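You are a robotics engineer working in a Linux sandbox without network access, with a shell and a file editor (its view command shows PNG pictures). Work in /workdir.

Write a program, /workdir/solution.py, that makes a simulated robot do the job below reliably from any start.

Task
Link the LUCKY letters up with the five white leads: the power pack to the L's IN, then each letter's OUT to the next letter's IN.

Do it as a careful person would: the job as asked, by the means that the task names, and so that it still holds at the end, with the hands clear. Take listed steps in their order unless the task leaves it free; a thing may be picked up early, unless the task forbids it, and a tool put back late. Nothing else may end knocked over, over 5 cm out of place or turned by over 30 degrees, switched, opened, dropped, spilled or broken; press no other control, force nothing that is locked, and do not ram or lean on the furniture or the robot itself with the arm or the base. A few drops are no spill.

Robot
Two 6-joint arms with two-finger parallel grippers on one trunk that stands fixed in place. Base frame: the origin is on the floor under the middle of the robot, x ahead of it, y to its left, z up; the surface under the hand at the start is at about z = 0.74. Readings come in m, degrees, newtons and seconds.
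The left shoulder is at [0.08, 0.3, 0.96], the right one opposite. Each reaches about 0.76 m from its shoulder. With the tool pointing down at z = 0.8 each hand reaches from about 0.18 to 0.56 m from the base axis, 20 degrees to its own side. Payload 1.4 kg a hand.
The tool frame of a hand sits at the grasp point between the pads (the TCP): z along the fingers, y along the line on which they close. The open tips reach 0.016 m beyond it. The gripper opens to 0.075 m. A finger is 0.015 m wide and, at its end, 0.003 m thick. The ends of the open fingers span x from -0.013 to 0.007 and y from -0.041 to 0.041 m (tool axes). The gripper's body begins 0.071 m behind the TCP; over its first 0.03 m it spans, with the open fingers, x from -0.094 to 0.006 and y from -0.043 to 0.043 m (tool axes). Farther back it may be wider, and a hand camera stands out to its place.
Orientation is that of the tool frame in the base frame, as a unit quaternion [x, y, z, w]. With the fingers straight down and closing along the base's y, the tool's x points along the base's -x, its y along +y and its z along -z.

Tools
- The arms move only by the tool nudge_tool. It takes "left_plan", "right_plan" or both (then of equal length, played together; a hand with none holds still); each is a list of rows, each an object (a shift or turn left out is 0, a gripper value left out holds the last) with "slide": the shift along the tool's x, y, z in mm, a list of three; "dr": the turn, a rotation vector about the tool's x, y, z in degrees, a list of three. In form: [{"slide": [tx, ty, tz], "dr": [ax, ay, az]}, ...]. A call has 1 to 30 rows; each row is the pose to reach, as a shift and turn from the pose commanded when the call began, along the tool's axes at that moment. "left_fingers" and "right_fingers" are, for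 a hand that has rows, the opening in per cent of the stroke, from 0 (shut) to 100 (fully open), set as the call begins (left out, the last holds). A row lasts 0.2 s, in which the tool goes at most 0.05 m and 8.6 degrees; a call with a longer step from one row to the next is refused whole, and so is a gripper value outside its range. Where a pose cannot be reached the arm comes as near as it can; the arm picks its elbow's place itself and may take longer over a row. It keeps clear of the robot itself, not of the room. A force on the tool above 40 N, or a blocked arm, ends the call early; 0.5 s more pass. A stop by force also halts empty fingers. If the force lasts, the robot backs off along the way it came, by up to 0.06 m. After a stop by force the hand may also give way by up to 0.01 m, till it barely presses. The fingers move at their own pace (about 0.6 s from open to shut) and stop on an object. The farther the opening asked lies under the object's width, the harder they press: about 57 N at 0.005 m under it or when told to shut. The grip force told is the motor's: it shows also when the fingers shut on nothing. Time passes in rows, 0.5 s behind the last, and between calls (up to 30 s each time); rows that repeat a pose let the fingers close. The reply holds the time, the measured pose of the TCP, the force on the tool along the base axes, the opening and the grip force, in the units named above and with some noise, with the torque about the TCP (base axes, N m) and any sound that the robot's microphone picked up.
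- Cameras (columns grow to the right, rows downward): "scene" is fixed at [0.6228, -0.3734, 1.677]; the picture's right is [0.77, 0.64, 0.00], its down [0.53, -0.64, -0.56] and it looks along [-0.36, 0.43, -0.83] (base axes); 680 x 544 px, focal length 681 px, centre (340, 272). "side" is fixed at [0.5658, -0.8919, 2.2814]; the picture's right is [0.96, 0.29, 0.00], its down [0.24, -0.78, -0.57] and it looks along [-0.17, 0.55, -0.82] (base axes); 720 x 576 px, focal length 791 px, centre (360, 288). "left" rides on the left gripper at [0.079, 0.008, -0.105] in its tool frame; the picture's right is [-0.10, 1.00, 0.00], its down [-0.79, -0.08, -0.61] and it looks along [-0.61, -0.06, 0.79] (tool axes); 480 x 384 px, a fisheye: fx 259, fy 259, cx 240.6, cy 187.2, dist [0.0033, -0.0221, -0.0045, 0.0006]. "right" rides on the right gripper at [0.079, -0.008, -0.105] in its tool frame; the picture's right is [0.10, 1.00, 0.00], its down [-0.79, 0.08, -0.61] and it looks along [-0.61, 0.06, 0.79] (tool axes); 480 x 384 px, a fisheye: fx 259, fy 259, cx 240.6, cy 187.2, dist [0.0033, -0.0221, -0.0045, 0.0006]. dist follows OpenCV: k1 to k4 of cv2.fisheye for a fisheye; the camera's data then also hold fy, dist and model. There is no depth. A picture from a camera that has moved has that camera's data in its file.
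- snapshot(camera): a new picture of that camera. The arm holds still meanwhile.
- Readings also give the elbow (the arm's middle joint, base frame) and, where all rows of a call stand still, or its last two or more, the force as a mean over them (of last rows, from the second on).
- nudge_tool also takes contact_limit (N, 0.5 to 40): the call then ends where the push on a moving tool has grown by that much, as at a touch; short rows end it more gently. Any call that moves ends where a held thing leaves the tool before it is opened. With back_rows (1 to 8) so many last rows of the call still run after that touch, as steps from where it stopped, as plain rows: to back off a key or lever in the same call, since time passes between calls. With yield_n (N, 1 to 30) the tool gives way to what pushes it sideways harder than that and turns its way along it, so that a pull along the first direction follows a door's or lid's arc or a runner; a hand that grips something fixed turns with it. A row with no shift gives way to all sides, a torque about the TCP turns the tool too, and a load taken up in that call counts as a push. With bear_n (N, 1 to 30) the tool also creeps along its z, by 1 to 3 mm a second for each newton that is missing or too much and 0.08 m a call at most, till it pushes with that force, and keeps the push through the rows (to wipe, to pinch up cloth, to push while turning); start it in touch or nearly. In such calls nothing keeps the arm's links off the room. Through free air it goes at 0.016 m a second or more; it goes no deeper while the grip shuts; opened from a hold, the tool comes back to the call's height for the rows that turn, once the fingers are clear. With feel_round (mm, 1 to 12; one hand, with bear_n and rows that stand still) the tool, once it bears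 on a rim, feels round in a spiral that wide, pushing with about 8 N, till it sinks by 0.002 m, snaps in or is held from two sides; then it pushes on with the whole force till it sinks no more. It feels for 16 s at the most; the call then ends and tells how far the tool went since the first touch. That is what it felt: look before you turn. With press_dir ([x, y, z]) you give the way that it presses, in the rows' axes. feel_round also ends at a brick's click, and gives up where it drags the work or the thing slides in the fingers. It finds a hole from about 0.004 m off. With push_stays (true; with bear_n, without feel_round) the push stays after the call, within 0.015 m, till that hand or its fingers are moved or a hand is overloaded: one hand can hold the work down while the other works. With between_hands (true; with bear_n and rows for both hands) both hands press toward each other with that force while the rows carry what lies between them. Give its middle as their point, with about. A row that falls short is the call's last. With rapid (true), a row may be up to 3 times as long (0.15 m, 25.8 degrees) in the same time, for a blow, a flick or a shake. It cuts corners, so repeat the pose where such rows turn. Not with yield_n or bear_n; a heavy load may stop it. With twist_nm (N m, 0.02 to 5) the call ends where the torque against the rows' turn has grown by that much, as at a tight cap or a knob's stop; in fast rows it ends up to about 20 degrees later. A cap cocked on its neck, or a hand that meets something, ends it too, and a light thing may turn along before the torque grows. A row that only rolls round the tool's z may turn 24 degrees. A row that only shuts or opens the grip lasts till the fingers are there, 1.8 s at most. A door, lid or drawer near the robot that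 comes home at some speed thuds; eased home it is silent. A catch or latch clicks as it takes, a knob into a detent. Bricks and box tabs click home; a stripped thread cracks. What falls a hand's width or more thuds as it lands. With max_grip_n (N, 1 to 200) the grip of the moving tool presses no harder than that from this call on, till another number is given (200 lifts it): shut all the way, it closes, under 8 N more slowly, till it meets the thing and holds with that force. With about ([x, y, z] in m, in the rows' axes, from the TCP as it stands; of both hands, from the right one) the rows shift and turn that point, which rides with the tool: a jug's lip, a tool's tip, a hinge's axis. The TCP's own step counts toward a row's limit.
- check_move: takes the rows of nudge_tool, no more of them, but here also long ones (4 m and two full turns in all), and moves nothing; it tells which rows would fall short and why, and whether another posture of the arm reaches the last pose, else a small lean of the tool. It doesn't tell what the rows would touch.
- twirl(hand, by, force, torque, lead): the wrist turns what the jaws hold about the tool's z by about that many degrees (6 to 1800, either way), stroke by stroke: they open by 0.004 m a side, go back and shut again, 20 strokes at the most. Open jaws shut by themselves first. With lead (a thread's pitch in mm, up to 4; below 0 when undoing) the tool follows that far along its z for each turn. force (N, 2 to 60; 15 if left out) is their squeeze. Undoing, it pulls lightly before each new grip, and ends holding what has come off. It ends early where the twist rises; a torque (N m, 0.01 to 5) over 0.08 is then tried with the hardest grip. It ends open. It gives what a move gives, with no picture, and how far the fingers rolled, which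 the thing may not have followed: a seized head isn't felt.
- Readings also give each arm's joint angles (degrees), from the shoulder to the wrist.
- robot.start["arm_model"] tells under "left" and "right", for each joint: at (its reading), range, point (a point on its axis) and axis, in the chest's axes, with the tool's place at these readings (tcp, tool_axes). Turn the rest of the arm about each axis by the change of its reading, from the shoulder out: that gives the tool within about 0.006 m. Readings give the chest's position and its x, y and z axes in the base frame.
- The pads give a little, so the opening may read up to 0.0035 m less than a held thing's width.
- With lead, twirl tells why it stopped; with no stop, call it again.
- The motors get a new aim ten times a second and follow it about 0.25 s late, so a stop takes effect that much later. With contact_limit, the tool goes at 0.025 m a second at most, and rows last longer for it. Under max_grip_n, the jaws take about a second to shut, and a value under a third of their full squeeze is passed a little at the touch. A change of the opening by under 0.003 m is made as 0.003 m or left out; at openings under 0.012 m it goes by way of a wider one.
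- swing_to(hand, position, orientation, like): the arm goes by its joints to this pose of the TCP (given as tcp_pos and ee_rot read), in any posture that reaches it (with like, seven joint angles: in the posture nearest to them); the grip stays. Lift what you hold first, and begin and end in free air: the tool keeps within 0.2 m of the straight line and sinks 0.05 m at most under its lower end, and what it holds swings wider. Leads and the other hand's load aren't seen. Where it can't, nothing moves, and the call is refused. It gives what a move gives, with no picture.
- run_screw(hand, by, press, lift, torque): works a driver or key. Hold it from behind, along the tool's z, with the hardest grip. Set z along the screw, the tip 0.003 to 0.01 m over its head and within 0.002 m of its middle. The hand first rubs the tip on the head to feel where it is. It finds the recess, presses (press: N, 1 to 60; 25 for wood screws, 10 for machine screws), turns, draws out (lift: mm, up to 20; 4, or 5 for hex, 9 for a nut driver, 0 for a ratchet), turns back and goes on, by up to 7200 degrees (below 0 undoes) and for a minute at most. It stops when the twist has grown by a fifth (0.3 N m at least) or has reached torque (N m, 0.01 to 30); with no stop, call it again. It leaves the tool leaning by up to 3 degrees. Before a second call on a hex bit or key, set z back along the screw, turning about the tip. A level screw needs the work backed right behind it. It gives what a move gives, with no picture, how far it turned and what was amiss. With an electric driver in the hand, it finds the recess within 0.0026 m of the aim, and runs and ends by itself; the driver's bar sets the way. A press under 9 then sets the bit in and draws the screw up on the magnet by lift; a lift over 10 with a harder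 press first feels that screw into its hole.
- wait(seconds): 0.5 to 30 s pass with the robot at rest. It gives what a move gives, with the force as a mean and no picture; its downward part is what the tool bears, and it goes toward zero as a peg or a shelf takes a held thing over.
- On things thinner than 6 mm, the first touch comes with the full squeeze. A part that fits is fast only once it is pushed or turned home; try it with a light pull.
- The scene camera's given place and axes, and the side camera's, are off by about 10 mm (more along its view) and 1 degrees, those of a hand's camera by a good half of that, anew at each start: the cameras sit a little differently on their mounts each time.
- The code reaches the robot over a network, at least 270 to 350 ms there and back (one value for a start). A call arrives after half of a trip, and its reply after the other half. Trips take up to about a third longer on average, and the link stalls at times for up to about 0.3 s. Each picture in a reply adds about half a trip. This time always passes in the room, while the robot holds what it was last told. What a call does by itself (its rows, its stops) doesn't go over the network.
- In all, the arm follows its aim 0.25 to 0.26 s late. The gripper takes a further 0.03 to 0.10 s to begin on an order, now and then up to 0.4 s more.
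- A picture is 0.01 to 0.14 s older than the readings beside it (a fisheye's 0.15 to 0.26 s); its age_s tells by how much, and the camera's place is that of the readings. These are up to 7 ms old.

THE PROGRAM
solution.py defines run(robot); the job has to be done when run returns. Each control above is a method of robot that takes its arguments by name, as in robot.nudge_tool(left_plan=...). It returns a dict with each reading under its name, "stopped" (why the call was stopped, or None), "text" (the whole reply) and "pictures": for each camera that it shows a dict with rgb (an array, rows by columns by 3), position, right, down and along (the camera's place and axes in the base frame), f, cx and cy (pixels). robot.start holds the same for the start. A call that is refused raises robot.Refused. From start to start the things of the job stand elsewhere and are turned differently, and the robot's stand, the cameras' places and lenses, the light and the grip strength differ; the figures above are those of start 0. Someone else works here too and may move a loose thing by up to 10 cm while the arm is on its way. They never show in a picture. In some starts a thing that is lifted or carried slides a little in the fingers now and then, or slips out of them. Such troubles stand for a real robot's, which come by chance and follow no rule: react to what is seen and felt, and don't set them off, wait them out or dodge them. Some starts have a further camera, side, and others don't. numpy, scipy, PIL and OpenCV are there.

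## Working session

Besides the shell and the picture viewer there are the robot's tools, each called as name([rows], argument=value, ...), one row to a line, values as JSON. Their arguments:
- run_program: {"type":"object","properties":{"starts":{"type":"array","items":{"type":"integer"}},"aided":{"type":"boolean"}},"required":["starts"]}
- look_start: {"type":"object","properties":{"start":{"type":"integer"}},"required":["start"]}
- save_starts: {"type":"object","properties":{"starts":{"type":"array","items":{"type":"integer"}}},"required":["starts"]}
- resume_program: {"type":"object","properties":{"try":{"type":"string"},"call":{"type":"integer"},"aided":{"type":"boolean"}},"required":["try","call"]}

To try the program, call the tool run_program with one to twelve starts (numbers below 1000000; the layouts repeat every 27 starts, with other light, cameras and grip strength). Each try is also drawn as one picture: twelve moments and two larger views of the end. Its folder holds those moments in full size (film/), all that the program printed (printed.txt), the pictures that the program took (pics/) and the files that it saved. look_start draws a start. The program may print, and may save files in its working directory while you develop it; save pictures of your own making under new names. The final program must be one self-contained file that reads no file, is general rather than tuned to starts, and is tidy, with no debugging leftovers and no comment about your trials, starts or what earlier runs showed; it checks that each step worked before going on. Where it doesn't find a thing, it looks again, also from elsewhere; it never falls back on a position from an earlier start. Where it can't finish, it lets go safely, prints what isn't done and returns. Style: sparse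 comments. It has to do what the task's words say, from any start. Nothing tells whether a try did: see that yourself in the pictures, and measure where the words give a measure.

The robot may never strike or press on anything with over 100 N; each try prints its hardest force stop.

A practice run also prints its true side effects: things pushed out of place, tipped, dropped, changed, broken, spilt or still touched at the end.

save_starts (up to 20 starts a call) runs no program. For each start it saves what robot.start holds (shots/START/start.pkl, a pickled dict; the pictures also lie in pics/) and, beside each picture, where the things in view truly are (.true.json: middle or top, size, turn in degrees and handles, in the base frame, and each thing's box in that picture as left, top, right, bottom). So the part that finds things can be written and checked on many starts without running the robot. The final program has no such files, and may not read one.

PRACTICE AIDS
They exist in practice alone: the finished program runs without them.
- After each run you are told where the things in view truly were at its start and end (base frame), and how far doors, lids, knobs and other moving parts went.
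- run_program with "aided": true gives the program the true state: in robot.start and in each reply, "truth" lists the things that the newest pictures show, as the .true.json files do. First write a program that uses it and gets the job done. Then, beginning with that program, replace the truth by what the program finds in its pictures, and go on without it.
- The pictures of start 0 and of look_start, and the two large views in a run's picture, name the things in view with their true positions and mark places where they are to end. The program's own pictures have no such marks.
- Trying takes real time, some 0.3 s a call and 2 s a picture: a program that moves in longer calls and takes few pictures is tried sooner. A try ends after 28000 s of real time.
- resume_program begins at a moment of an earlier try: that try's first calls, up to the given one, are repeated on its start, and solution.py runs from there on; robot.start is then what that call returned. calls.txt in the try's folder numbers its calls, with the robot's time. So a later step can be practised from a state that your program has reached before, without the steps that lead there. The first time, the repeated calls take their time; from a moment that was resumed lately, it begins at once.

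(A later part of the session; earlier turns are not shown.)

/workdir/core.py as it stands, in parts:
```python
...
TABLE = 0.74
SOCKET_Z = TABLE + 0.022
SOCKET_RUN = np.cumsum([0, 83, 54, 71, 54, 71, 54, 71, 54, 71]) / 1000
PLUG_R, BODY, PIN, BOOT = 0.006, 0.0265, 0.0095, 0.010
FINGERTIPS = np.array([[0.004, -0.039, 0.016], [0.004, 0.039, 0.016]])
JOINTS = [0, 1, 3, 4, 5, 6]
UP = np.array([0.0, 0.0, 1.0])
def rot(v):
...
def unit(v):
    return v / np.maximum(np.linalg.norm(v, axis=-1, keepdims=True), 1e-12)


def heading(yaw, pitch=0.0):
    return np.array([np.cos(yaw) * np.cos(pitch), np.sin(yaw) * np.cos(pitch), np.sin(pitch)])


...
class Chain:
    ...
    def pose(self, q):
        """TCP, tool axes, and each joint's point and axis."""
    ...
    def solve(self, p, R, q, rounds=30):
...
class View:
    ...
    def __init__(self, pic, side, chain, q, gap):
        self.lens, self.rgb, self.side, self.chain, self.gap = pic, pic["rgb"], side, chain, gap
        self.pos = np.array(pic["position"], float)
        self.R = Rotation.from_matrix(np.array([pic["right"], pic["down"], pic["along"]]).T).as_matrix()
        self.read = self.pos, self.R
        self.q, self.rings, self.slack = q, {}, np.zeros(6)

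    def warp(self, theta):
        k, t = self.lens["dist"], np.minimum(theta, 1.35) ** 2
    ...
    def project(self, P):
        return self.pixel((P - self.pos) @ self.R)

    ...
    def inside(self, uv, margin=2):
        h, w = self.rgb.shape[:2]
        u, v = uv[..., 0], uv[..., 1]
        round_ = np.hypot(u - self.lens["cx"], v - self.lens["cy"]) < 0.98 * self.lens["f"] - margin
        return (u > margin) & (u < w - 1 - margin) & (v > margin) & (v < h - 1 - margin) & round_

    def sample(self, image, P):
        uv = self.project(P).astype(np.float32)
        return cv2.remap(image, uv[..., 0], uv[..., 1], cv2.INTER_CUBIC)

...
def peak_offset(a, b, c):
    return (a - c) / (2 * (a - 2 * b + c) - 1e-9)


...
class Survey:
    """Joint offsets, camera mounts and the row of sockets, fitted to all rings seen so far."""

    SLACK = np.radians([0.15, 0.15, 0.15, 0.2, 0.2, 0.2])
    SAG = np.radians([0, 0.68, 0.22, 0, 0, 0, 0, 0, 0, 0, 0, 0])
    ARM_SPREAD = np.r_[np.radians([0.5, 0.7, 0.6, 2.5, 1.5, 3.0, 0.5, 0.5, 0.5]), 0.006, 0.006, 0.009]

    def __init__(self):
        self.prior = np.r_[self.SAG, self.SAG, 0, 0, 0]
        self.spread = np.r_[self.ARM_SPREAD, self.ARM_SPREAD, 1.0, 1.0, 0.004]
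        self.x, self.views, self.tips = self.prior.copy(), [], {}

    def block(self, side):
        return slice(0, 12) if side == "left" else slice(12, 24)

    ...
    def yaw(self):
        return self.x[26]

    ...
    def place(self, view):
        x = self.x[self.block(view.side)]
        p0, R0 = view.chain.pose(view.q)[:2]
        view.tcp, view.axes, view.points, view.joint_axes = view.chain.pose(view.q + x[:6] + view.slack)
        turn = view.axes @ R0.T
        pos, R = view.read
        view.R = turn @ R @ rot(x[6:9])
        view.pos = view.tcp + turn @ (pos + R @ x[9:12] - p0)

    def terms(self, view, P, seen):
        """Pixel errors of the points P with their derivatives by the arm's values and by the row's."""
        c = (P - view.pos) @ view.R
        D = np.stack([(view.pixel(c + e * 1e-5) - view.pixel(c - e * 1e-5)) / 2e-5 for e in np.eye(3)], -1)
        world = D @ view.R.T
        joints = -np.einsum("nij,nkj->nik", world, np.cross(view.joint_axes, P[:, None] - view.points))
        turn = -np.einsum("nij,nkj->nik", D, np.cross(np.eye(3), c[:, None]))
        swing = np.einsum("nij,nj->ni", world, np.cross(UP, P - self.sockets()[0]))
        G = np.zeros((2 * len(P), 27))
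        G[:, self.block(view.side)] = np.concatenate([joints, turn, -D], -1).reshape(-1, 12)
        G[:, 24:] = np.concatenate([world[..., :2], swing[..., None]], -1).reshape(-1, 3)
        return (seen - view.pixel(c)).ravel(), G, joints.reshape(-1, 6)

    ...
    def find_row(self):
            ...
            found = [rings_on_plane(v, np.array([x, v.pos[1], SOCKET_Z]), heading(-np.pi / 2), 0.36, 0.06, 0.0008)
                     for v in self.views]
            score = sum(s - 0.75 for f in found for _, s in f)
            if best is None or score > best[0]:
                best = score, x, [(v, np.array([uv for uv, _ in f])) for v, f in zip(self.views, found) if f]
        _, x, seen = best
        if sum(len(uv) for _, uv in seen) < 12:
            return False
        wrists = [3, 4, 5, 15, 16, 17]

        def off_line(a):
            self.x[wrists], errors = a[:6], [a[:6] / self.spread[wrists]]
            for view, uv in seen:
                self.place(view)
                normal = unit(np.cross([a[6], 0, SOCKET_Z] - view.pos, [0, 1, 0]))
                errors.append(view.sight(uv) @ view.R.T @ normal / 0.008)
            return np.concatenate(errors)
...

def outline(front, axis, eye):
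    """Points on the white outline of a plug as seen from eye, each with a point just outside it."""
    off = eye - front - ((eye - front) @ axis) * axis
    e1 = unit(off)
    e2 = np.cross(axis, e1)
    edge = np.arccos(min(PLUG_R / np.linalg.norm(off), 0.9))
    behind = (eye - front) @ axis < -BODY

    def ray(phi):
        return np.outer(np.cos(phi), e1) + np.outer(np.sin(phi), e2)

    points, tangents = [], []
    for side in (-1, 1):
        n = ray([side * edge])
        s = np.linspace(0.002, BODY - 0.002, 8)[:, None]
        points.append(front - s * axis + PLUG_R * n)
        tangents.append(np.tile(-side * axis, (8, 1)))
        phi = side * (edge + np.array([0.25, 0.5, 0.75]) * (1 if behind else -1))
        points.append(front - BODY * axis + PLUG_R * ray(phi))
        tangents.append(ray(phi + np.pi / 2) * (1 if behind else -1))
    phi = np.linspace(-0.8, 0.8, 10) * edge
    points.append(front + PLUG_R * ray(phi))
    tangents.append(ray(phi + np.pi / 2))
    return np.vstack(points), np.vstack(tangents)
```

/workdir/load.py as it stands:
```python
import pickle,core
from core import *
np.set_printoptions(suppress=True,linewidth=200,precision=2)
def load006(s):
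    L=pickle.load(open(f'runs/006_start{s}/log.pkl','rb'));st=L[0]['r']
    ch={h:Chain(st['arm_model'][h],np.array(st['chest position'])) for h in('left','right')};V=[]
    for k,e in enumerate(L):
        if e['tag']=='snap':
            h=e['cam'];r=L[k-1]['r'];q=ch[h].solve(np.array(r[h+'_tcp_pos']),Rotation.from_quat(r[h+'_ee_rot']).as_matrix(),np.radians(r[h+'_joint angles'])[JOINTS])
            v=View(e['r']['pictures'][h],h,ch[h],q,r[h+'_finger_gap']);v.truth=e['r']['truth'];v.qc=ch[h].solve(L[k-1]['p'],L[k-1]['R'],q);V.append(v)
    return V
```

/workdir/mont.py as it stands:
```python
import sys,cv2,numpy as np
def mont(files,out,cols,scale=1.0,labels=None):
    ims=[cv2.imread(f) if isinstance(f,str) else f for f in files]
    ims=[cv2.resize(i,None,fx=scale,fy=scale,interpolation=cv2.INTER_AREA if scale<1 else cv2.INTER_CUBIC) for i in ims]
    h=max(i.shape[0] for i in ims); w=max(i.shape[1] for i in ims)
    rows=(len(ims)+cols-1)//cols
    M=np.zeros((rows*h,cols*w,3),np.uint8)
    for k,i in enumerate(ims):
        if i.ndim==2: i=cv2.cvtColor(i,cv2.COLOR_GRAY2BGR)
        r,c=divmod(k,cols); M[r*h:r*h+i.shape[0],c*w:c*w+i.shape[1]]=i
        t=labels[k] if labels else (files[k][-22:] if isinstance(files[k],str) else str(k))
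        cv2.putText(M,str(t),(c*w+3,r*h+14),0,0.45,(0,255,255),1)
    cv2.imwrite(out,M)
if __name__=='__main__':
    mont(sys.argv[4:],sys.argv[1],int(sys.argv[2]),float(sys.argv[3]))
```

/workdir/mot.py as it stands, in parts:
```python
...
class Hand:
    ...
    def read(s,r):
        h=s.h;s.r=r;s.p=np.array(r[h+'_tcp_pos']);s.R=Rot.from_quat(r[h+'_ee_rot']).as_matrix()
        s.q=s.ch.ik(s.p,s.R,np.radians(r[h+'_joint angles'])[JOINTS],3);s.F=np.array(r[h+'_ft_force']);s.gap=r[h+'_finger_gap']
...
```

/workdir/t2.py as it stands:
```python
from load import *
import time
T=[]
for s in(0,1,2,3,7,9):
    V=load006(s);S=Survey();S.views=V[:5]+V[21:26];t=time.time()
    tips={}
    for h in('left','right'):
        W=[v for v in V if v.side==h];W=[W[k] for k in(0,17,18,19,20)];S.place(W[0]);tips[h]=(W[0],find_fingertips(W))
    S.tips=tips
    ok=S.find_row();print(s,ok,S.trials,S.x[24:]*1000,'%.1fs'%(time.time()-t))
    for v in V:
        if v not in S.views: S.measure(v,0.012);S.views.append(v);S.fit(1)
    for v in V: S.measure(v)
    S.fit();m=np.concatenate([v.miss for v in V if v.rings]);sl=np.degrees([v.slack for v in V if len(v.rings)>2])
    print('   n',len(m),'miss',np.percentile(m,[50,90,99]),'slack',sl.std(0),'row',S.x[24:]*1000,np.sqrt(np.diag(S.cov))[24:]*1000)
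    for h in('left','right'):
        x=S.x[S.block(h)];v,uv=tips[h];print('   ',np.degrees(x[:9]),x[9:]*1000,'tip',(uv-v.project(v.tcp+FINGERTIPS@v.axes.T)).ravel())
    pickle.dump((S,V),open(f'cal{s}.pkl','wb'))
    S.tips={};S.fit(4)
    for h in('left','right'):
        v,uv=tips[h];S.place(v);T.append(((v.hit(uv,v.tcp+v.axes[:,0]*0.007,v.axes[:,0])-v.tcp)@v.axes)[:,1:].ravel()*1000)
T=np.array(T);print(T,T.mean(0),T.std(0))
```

```bash
cd /workdir && python3 - <<'E'
s=open('core.py').read()
s=s.replace("[[0.004, -0.039, 0.016], [0.004, 0.039, 0.016]]","[[0.004, -0.0383, 0.016], [0.004, 0.0383, 0.016]]")
s=s.replace("SAG = np.radians([0, 0.68, 0.22, 0, 0, 0, 0, 0, 0, 0, 0, 0])","SAG = np.r_[np.radians([0, 0.85, 0.15]), np.zeros(12)]")
s=s.replace("ARM_SPREAD = np.r_[np.radians([0.5, 0.7, 0.6, 2.5, 1.5, 3.0, 0.5, 0.5, 0.5]), 0.006, 0.006, 0.009]","ARM_SPREAD = np.r_[np.radians([0.5, 0.3, 0.35, 2.2, 1.2, 3.2, 0.5, 0.5, 0.5]), np.array([4, 4, 8, 7, 4, 3]) / 1000]")
s=s.replace("1.0, 1.0, 0.004]","1.0, 1.0, 0.003]")
s=s.replace("slice(0, 12) if side == \"left\" else slice(12, 24)","slice(0, 15) if side == \"left\" else slice(15, 30)")
s=s.replace("self.x[26]","self.x[32]").replace("24:26","30:32").replace("G[:, 24:]","G[:, 30:]").replace("2 * len(P), 27","2 * len(P), 33")
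s=s.replace("np.concatenate([joints, turn, -D], -1).reshape(-1, 12)","np.concatenate([joints, turn, -D, -world], -1).reshape(-1, 15)")
s=s.replace("G[:, 30:] = G[:, self.block(side)][:, :6] = 0","G[:, 30:] = G[:, self.block(side)][:, :6] = G[:, self.block(side)][:, 12:] = 0")
s=s.replace("[3, 4, 5, 15, 16, 17]","[3, 4, 5, 18, 19, 20]")
s=s.replace('''        turn = view.axes @ R0.T
''','''        view.tcp, view.points, turn = view.tcp + x[12:], view.points + x[12:], view.axes @ R0.T
''')
s=s[:s.index("def outline(")]+'''def outline(front, axis, eye):
    """Points on the white outline of a plug as seen from eye, and the outline's direction there."""
    off = eye - front - ((eye - front) @ axis) * axis
    e1 = unit(off)
    e2 = np.cross(axis, e1)
    edge = np.arccos(min(PLUG_R / np.linalg.norm(off), 0.9))
    behind = 1 if (eye - front) @ axis < -BODY else -1

    def ray(phi):
        return np.outer(np.cos(phi), e1) + np.outer(np.sin(phi), e2)

    phi = np.linspace(-0.8, 0.8, 10) * edge
    points, tangents = [front + PLUG_R * ray(phi)], [ray(phi + np.pi / 2)]
    for side in (-1, 1):
        points.append(front - np.outer(np.linspace(0.002, BODY - 0.002, 8), axis) + PLUG_R * ray(np.array([side * edge])))
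        tangents.append(np.tile(-side * axis, (8, 1)))
        phi = side * (edge + behind * np.array([0.3, 0.55, 0.8]))
        points.append(front - BODY * axis + PLUG_R * ray(phi))
        tangents.append(behind * ray(phi + np.pi / 2))
    return np.vstack(points), np.vstack(tangents)


def edge_errors(view, points, tangents, reach):
    """For each outline point: the outward direction in the picture, the distance to the best edge, its strength."""
    uv = view.project(points)
    t = unit(view.project(points + 1e-4 * tangents) - uv)
    n = np.stack([t[:, 1], -t[:, 0]], -1)
    n *= np.sign(n[4] @ (uv[4] - uv[10:].mean(0)))
    s = np.arange(-reach - 1, reach + 1.01, 0.25)
    at = (uv[:, None] + s[:, None] * n[:, None]).astype(np.float32)
    profile = cv2.remap(view.white, at[..., 0], at[..., 1], cv2.INTER_CUBIC)
    drop = -ndi.gaussian_filter1d(profile, 2.5, axis=1, order=1) * 4
    k = (drop * np.exp(-0.5 * (s / reach) ** 2))[:, 4:-4].argmax(1) + 4
    rows = np.arange(len(k))
    for _ in range(3):
        k = np.clip(k + np.sign(drop[rows, k + 1] - drop[rows, k - 1]).astype(int) * (
            np.maximum(drop[rows, k + 1], drop[rows, k - 1]) > drop[rows, k]), 1, len(s) - 2)
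    shift = np.clip(peak_offset(drop[rows, k - 1], drop[rows, k], drop[rows, k + 1]), -1, 1)
    return n, s[k] + 0.25 * shift, drop[rows, k] * view.inside(uv, 3)


def fit_plug(view, front, axis, spread, reaches=(6, 3, 2, 1.5), frame=np.eye(3)):
    """Refine a plug's pose. spread: how far it may shift along, and turn about, the frame's axes."""
    a = np.zeros(6)
    middle = front - axis * BODY / 2
    for reach in reaches:
        for _ in range(2):
            centre, way = middle + frame @ a[:3], rot(frame @ a[3:]) @ axis
            points, tangents = outline(centre + way * BODY / 2, way, view.pos)
            n, e, strength = edge_errors(view, points, tangents, reach)
            D = np.stack([view.project(points + d * 1e-5) - view.project(points) for d in np.eye(3)], -1) / 1e-5
            g = np.einsum("ni,nij->nj", n, D)
            J = np.hstack([g @ frame, np.cross(points - centre, g) @ frame])
            weight = np.clip(strength / 3 - 0.5, 0, 1)
            step = np.zeros(6)
            for _ in range(4):
                w = weight / (1 + ((e - J @ step) / (0.3 * reach)) ** 2) ** 2 / 0.4 ** 2
                step = np.linalg.solve(J.T * w @ J + np.diag(spread ** -2.0), J.T * w @ e - a / spread ** 2)
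            a += step
    way = rot(frame @ a[3:]) @ axis
    good = weight * (np.abs(e - J @ step) < 0.9)
    view.last = points, n, e - J @ step, weight  # DBG
    return middle + frame @ a[:3] + way * BODY / 2, way, min(good.mean(), 1.5 * good[:10].mean())
'''
s=s.replace('''        self.q, self.rings, self.slack = q, {}, np.zeros(6)
''','''        self.q, self.rings, self.slack = q, {}, np.zeros(6)
        self.white = self.rgb[..., 2] - np.float32(0.45) * self.rgb[..., 0]
''')
open('core.py','w').write(s)
E
sed -i 's/24:/30:/g' t2.py && python3 t2.py | head -24
cat > t4.py <<'E'
from load import *
from mont import mont
import core
ims=[];lab=[];R=[]
for s in(0,1,2,3,7,9):
    S,V=pickle.load(open(f'cal{s}.pkl','rb'));E={'left':[],'right':[]}
    for i,v in enumerate(V):
        P=[t for t in v.truth['things'] if t['name']=='barrel plug'] if isinstance(v.truth,dict) else [t for t in v.truth if t['name']=='barrel plug']
        P=[t for t in P if v.inside(v.project(np.array(t['centre'])),25) and v.project(np.array(t['centre']))[1]<150 and np.linalg.norm(t['centre']-v.pos)<.25]
        for t in P:
            c=np.array(t['centre']);a=heading(np.radians(t['yaw']+90));a*=np.sign(a[0])
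            f,w,q=fit_plug(v,c+a*(0.023-PIN),a,np.array([.01,.01,1e-5,1e-5,1e-5,.2]),(10,6,3,2,1.5))
            if q>.7: E[v.side].append(np.r_[(f-c-a*(0.023-PIN))[:2]*1000,np.degrees(np.cross(a,w)[2]),q]);R.append(np.where((v.last[3]>.9)&(abs(v.last[2])<1.5),v.last[2]*np.linalg.norm(c-v.pos)/259*1000,np.nan))
            else: E[v.side].append(np.full(4,np.nan))
            if np.random.rand()<.06:
                u,y=np.round(v.project(c)).astype(int);k=3;r=40
                im=cv2.warpAffine(v.rgb[...,::-1].copy(),np.array([[k,0,-(u-r)*k],[0,k,-(y-r)*k]],float),(2*r*k,2*r*k),flags=cv2.INTER_CUBIC)
                for p,wt in zip(v.project(v.last[0]),v.last[3]): cv2.circle(im,tuple(np.round((p-[u-r,y-r])*k).astype(int)),1,(0,0,255) if wt>.5 else (255,0,0),-1)
                ims.append(im);lab.append('%d %.2f'%(s,q))
    for h in E: e=np.array(E[h]);print(s,h,len(e),np.isnan(e[:,0]).sum(),np.nanmedian(e,0),np.nanstd(e,0))
print(np.nanmedian(R,0))
mont(ims[:28],'v/a.png',7,1,lab)
E
python3 t4.py
```

```text
0 True (np.int64(59), 59, 59) [466.73 357.58   1.06] 1.9s
   n 244 miss [0.1  0.24 0.48] slack [0.11 0.09 0.07 0.07 0.1  0.06] row [466.57 358.41   1.6 ] [5.1  3.07 2.68]
    [ 0.58  0.65  0.14  1.99  1.68 -2.09 -0.49  0.06 -0.09] [ 1.93  1.87  7.16  1.34  1.39 -0.28] tip [-0.92  0.17  1.12 -0.31]
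    [-0.12  0.7   0.37  0.74 -0.75  6.11 -0.8  -0.22 -0.28] [ 2.71  4.75 14.24 -1.34 -1.39  1.37] tip [-1.13 -0.21  1.19  0.2 ]
1 True (np.int64(55), 55, 55) [516.31 254.71  -0.15] 1.6s
   n 237 miss [0.09 0.17 0.29] slack [0.1  0.09 0.07 0.07 0.1  0.06] row [515.32 255.28  -0.01] [5.07 3.12 2.68]
    [ 0.3   0.72 -0.1   2.91  0.54 -1.35 -0.22 -0.08 -0.37] [-5.27  0.43 -1.65  0.97  0.02 -0.74] tip [-0.95 -0.09  1.18  0.03]
    [ 0.35  0.5   0.03  2.04  0.56  0.7  -0.06 -0.23 -0.07] [ 3.5   5.12  3.8  -0.97 -0.02 -2.33] tip [-1.16 -0.12  1.25 -0.19]
2 True (np.int64(64), 64, 64) [482.42 204.64   0.11] 1.7s
   n 254 miss [0.1  0.21 0.41] slack [0.11 0.07 0.07 0.08 0.09 0.06] row [482.09 204.66  -0.48] [5.05 3.09 2.68]
    [ 0.27  0.66  0.03 -2.96  0.35 -0.42 -0.54  0.67  0.17] [ 0.85 -0.89 14.92 -3.85  1.19  1.65] tip [-1.02 -0.06  1.01 -0.06]
    [ 0.3   0.68  0.09 -0.86  0.6   2.09  0.28  0.18 -0.26] [ 1.59 -2.6   6.25  3.85 -1.19  1.24] tip [-1.06 -0.25  1.1   0.44]
3 True (np.int64(57), 57, 57) [524.54 255.28  -0.7 ] 1.5s
   n 255 miss [0.09 0.21 0.44] slack [0.1  0.07 0.06 0.07 0.09 0.05] row [523.63 256.14  -0.76] [5.07 3.13 2.68]
    [-0.21  0.85 -0.15  1.81 -0.9  -2.51 -0.22 -0.11 -0.17] [-1.22  3.33 -5.37  6.42  1.    0.74] tip [-0.72  0.1   0.97 -0.2 ]
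    [ 0.49  0.63  0.2  -1.55  0.78  3.36 -0.36 -0.57  0.16] [ 5.   -2.38 -5.74 -6.42 -1.    2.85] tip [-1.24  0.49  1.37 -0.24]
7 True (np.int64(60), 60, 60) [475.35 203.62  -0.21] 1.6s
   n 228 miss [0.11 0.21 0.47] slack [0.08 0.08 0.07 0.07 0.09 0.05] row [473.61 204.55  -0.34] [5.06 3.08 2.69]
    [ 0.31  0.57  0.36 -1.86  0.81  5.1  -0.04  0.3  -0.38] [ 1.57  0.48 -5.4  -7.6   3.24  3.37] tip [-1.03  0.04  1.09  0.09]
    [ 0.08  0.87  0.28  1.5  -0.37  1.64 -0.68 -0.39 -0.21] [-0.31  2.04 -5.72  7.6  -3.24  0.95] tip [-1.27 -0.12  1.46  0.03]
9 True (np.int64(65), 65, 65) [530.91 257.05   0.18] 1.6s
   n 256 miss [0.08 0.21 0.45] slack [0.09 0.07 0.07 0.07 0.1  0.06] row [529.78 257.4    0.66] [5.07 3.14 2.68]
    [ 0.55  0.47 -0.11 -0.67  1.62 -1.54 -0.29  0.19  0.09] [ 1.07  0.58  2.63 -0.06  1.23 -0.32] tip [-1.    0.1   1.02 -0.18]
    [ 0.23  0.57  0.09 -1.43 -0.28  1.96 -0.38 -0.56 -0.3 ] [ 3.06  0.07  8.84  0.06 -1.23  0.69] tip [-1.07  0.08  1.41 -0.23]
0 left 37 15 [-10.33   3.51  -0.2    0.93] [1.98 1.77 0.75 0.1 ]
0 right 25 5 [-8.49  3.39  0.25  0.9 ] [0.62 1.27 0.68 0.09]
1 left 36 16 [-13.99   1.07  -0.05   0.85] [2.13 2.19 0.54 0.08]
1 right 46 35 [-13.57  -0.92  -0.03   0.97] [2.12 1.61 0.34 0.09]
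2 left 29 5 [ 5.08  0.49 -0.14  0.91] [1.19 1.29 0.57 0.08]
2 right 40 7 [ 3.97 -0.09 -0.08  0.88] [1.29 1.81 0.67 0.08]
3 left 38 11 [-5.22  1.85 -0.62  0.84] [2.19 2.06 0.7  0.06]
3 right 38 14 [-4.18  2.21 -0.03  0.86] [3.11 1.7  0.89 0.08]
7 left 41 6 [-6.62 -0.13 -0.4   0.81] [2.56 2.89 0.89 0.08]
7 right 52 5 [-4.56 -0.39 -0.41  0.84] [1.59 1.97 0.77 0.08]
9 left 34 5 [-1.2   3.35 -0.31  0.81] [2.79 2.84 0.67 0.06]
9 right 47 14 [ 0.86  2.04 -0.22  0.81] [2.37 2.22 1.   0.07]
[-0.14 -0.09 -0.05 -0.02  0.02  0.03  0.01 -0.02 -0.06 -0.12 -0.05 -0.04 -0.04 -0.01 -0.01  0.    0.02  0.03 -0.32 -0.39 -0.36 -0.06 -0.04 -0.03 -0.02 -0.01 -0.01  0.02  0.05 -0.4  -0.47 -0.49]
```

View /workdir/v/a.png

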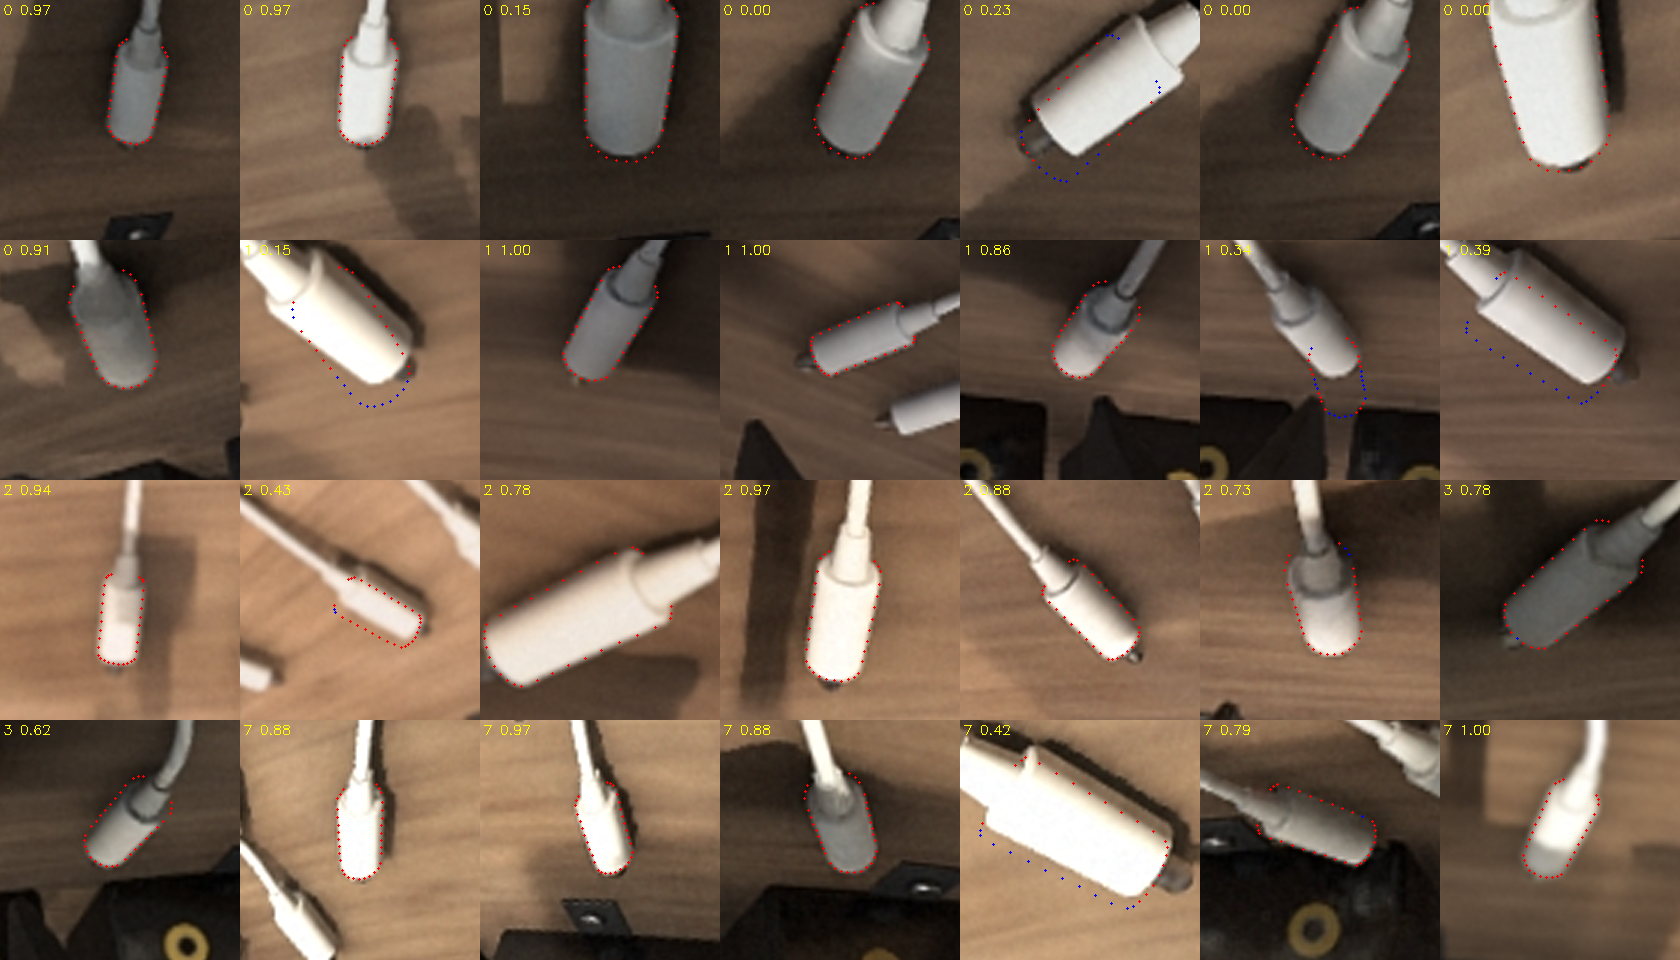

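```bash
cd /workdir && sed -i 's/-0.0383/-0.0397/; s/ 0.0383/ 0.0397/' core.py && python3 t2.py | grep tip | cut -c60- && cat > t5.py <<'E'
from load import *
import core
D={s:pickle.load(open(f'cal{s}.pkl','rb')) for s in(0,1,2,3,7,9)}
off={0:(-9,3.4),1:(-13.7,0),2:(4.5,0),3:(-4.7,2),7:(-5.5,0),9:(0,2.7)}
for body,dz in[(.0265,0),(.025,0),(.024,0),(.024,.001),(.024,-.001),(.024,-.002),(.024,.002)]:
    core.BODY=body;R=[];sd=[];n=0;med=[]
    for s in D:
        S,V=D[s]
        for h in('left','right'):
            E=[]
            for v in V:
                if v.side!=h or len(v.rings)<3: continue
                P=[t for t in (v.truth['things'] if isinstance(v.truth,dict) else v.truth) if t['name']=='barrel plug']
                P=[t for t in P if v.inside(v.project(np.array(t['centre'])),25) and v.project(np.array(t['centre']))[1]<150 and np.linalg.norm(t['centre']-v.pos)<.25]
                for t in P:
                    c=np.array(t['centre'])+np.r_[np.array(off[s])/1000,dz];a=heading(np.radians(t['yaw']+90));a*=np.sign(a[0])
                    f,w,q=fit_plug(v,c+a*(0.023-PIN),a,np.array([.01,.01,1e-5,1e-5,1e-5,.2]),(10,6,3,2,1.5));n+=1
                    if q>.7: E.append((f-c-a*(0.023-PIN))[:2]*1000);R.append(np.where((v.last[3]>.9)&(abs(v.last[2])<1.5),v.last[2]*np.linalg.norm(c-v.pos)/259*1000,np.nan))
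            E=np.array(E);sd.append(np.median(abs(E-np.median(E,0)),0)*1.48)
    m=np.nanmedian(R,0);print(body,dz,len(R),n,np.mean(sd,0),m[:10],m[10:18].mean(),m[18:21],m[21:29].mean(),m[29:])
E
python3 t5.py
```

```text
 [ 2.46  3.03  4.11  1.31  0.76 -1.05] tip [-0.03  0.05  0.25 -0.17]
 [ 2.34  6.12 11.04 -1.31 -0.76  0.56] tip [-0.26 -0.14  0.3   0.16]
 [-4.94  1.48 -4.78  0.96 -0.44 -1.14] tip [-0.11 -0.05  0.41  0.01]
 [ 3.32  6.27  0.65 -0.96  0.44 -2.96] tip [-0.33  0.03  0.46 -0.33]
 [ 1.39  0.2  11.6  -3.9   0.43  1.18] tip [-0.16 -0.1   0.2   0.  ]
 [ 1.15 -1.42  3.11  3.9  -0.43  0.7 ] tip [-0.07 -0.13  0.09  0.4 ]
 [-0.9   4.44 -8.29  6.27  0.41  0.19] tip [ 0.1   0.01  0.21 -0.11]
 [ 4.72 -1.29 -8.9  -6.27 -0.41  2.48] tip [-0.32  0.63  0.46 -0.33]
 [ 1.99  1.47 -8.07 -7.64  2.72  2.86] tip [-0.18 -0.01  0.27  0.15]
 [-0.6   3.11 -8.38  7.64 -2.72  0.3 ] tip [-0.37  0.01  0.56 -0.09]
 [ 1.65  1.66 -0.8  -0.09  0.63 -0.71] tip [-0.14  0.12  0.22 -0.16]
 [ 2.83  1.18  5.35  0.09 -0.63  0.15] tip [-0.25  0.14  0.59 -0.27]
0.0265 0 402 469 [1.83 1.87] [-0.13 -0.08 -0.04 -0.02  0.02  0.04  0.01 -0.02 -0.05 -0.11] 0.012659099575828104 [-0.27 -0.29 -0.33] 0.00624862635798267 [-0.38 -0.48 -0.42]
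0.025 0 403 469 [1.73 1.88] [-0.11 -0.06 -0.02  0.02  0.05  0.06  0.04  0.01 -0.04 -0.08] 0.012541181351320398 [0.01 0.09 0.07] 0.0010169202145705863 [0.01 0.06 0.06]
0.024 0 395 469 [1.8  1.83] [-0.1  -0.05 -0.01  0.03  0.06  0.07  0.05  0.02 -0.03 -0.08] 0.0066079381181672805 [0.17 0.43 0.27] -0.0001688970649917458 [0.17 0.39 0.33]
0.024 0.001 386 469 [2.35 2.65] [-0.13 -0.07 -0.01  0.03  0.06  0.08  0.05  0.01 -0.05 -0.12] -0.051518716269838886 [0.04 0.19 0.19] -0.056902429282149884 [0.05 0.15 0.18]
0.024 -0.001 384 469 [1.46 1.04] [-0.06 -0.03 -0.    0.02  0.04  0.06  0.04  0.02 -0.02 -0.05] 0.060778263263196526 [0.26 0.5  0.08] 0.043913417412036956 [0.28 0.55 0.36]
0.024 -0.002 356 469 [1.   0.64] [-0.03 -0.02  0.    0.01  0.02  0.05  0.03  0.02 -0.01 -0.04] 0.09562164808060974 [0.27 0.53 0.04] 0.07962466463685128 [0.38 0.62 0.22]
0.024 0.002 345 469 [2.71 3.32] [-0.18 -0.11 -0.03  0.02  0.05  0.07  0.04  0.   -0.06 -0.15] -0.0953014659006955 [-0.03  0.04  0.08] -0.09413513731299131 [-0.02  0.02  0.05]
```

```bash
cd /workdir && sed -i 's/for body,dz in\[.*/for body,dz in[(.026,-.002),(.0255,-.002),(.026,-.0025),(.026,-.003),(.026,-.004)]:/' t5.py && python3 t5.py
```

```text
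0.026 -0.002 389 469 [0.99 0.63] [-0.03 -0.02  0.01  0.02  0.04  0.06  0.04  0.01 -0.02 -0.04] 0.10906805710748452 [0.05 0.08 0.07] 0.08008365631812532 [0.04 0.07 0.06]
0.0255 -0.002 369 469 [0.9  0.66] [-0.02 -0.02  0.01  0.03  0.04  0.06  0.04  0.02 -0.01 -0.03] 0.09662492580185349 [0.11 0.23 0.24] 0.07287501315905792 [0.11 0.23 0.23]
0.026 -0.0025 367 469 [0.79 0.62] [-0.02 -0.    0.01  0.03  0.05  0.06  0.04  0.02 -0.01 -0.03] 0.11506026331512968 [0.07 0.14 0.14] 0.09237416568133859 [0.08 0.15 0.16]
0.026 -0.003 342 469 [0.81 0.74] [-0.01  0.    0.01  0.03  0.05  0.05  0.04  0.02 -0.   -0.02] 0.12019485991277783 [0.09 0.2  0.19] 0.10300179982130855 [0.12 0.19 0.21]
0.026 -0.004 296 469 [0.84 1.35] [ 0.    0.01  0.01  0.03  0.04  0.05  0.04  0.01 -0.01 -0.01] 0.12707123008773602 [0.13 0.25 0.24] 0.11503735896175729 [0.2  0.29 0.28]
```

```bash
cd /workdir && python3 - <<'E'
s=open('core.py').read()
s=s.replace("SOCKET_Z = TABLE + 0.022","SOCKET_Z = TABLE + 0.024").replace("0.006, 0.0265, 0.0095, 0.010","0.0061, 0.0263, 0.0095, 0.010")
s+='''

class Top:
    """A view laid flat on the table, a millimetre to the cell, as a map of how white things are."""

    def __init__(self, view, row_x, z=TABLE + 0.005):
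        self.view, self.z = view, z
        self.origin = np.array([0.12, view.pos[1] - 0.25])
        P = self.points(np.moveaxis(np.mgrid[:int((row_x - 0.118) * 1000), :500], 0, -1))
        uv, local = view.project(P), (P - view.pos) @ view.axes
        # Rays that pass the fingers or the gripper's body show no table.
        eye = (view.pos - view.tcp) @ view.axes
        y, z = np.moveaxis(eye[1:] + local[..., 1:] * (eye[0] / np.maximum(-local[..., :1], 1e-6)), -1, 0)
        out = np.abs(y) - view.gap / 2
        hidden = (z < 0.018) & (out < 0.005 + 0.42 * (0.016 - z)) & (out > -0.012 * (view.gap > 0.02) - 0.008) | (z < -0.05)
        self.seen = view.inside(uv, 3) & ~hidden & (unit(P - view.pos)[..., 2] < -0.45)
        rgb = view.sample(view.rgb, P).astype(np.float32)
        red, blue = rgb[..., 0], rgb[..., 2]
        wood = self.seen & (P[..., 0] > 0.26)
        ratio = np.median(blue[wood] / (red[wood] + 1)) if wood.any() else 0.6
        self.white = np.clip((blue - 1.12 * ratio * red - 2) / (0.2 * red + 12), 0, 1).astype(np.float32) * self.seen

    def points(self, cells):
        xy = self.origin + np.asarray(cells) / 1000
        return np.concatenate([xy, np.full(xy.shape[:-1] + (1,), self.z)], -1)

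    def plugs(self, least=0.62):
        """Front, axis and score of each plug that lies in plain view."""
        yaws, grid = np.radians(np.arange(0, 360, 10)), np.mgrid[-32:33, -32:33] / 1000
        scores = []
        for yaw in yaws:
            s = grid[0] * np.cos(yaw) + grid[1] * np.sin(yaw) - BODY / 2
            d = np.abs(grid[1] * np.cos(yaw) - grid[0] * np.sin(yaw))
            r = np.where(s > -BODY, PLUG_R, np.where(s > -BODY - BOOT, 0.0033, 0.002))
            span = s > -BODY - BOOT - 0.005
            body = span & (s < 0) & (d < r - 0.0005)
            round_ = span & (s < 0.007) & (d < 0.0105) & ((s > 0.002) | (d > r + 0.0015))
            kernel = body / body.sum() - round_ / round_.sum()
            scores.append(cv2.filter2D(self.white, -1, kernel.astype(np.float32), borderType=cv2.BORDER_CONSTANT))
        best, turn = np.max(scores, 0), np.argmax(scores, 0)
        found = []
        for cell in np.argwhere((best == ndi.maximum_filter(best, 13)) & (best > least)):
            axis = heading(yaws[turn[tuple(cell)]])
            middle = np.r_[self.points(cell)[:2], TABLE + PLUG_R]
            front, axis, quality = fit_plug(self.view, middle + axis * BODY / 2, axis, LYING, (3, 2, 1.5))
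            if quality > 0.5:
                found.append((front, axis, quality * best[tuple(cell)]))
        return found
'''
s=s.replace("JOINTS = [0,","LYING = np.array([0.008, 0.008, 0.0004, 0.005, 0.005, 0.2])\nJOINTS = [0,")
open('core.py','w').write(s)
E
python3 t2.py >/dev/null; cat > t6.py <<'E'
from load import *
from mont import mont
import time
ims=[]
for s in(0,1,2,3,7,9):
    S,V=pickle.load(open(f'cal{s}.pkl','rb'))
    for v in V[1],V[2],V[22]:
        t=time.time();T=Top(v,S.x[30]);P=T.plugs();t=time.time()-t
        im=cv2.cvtColor((T.white*200+T.seen*40).astype(np.uint8),cv2.COLOR_GRAY2BGR)
        for f,a,q in P:
            c=lambda p:tuple(np.round((p[:2]-T.origin)[::-1]*1000).astype(int));cv2.arrowedLine(im,c(f-a*BODY),c(f+a*PIN),(0,0,255),1);cv2.putText(im,'%.2f'%q,c(f+a*.02),0,.35,(0,255,0))
        ims.append(im)
print(t)
mont(ims,'v/a.png',5,.75)
E
python3 t6.py
```

```text
0.34252262115478516
```

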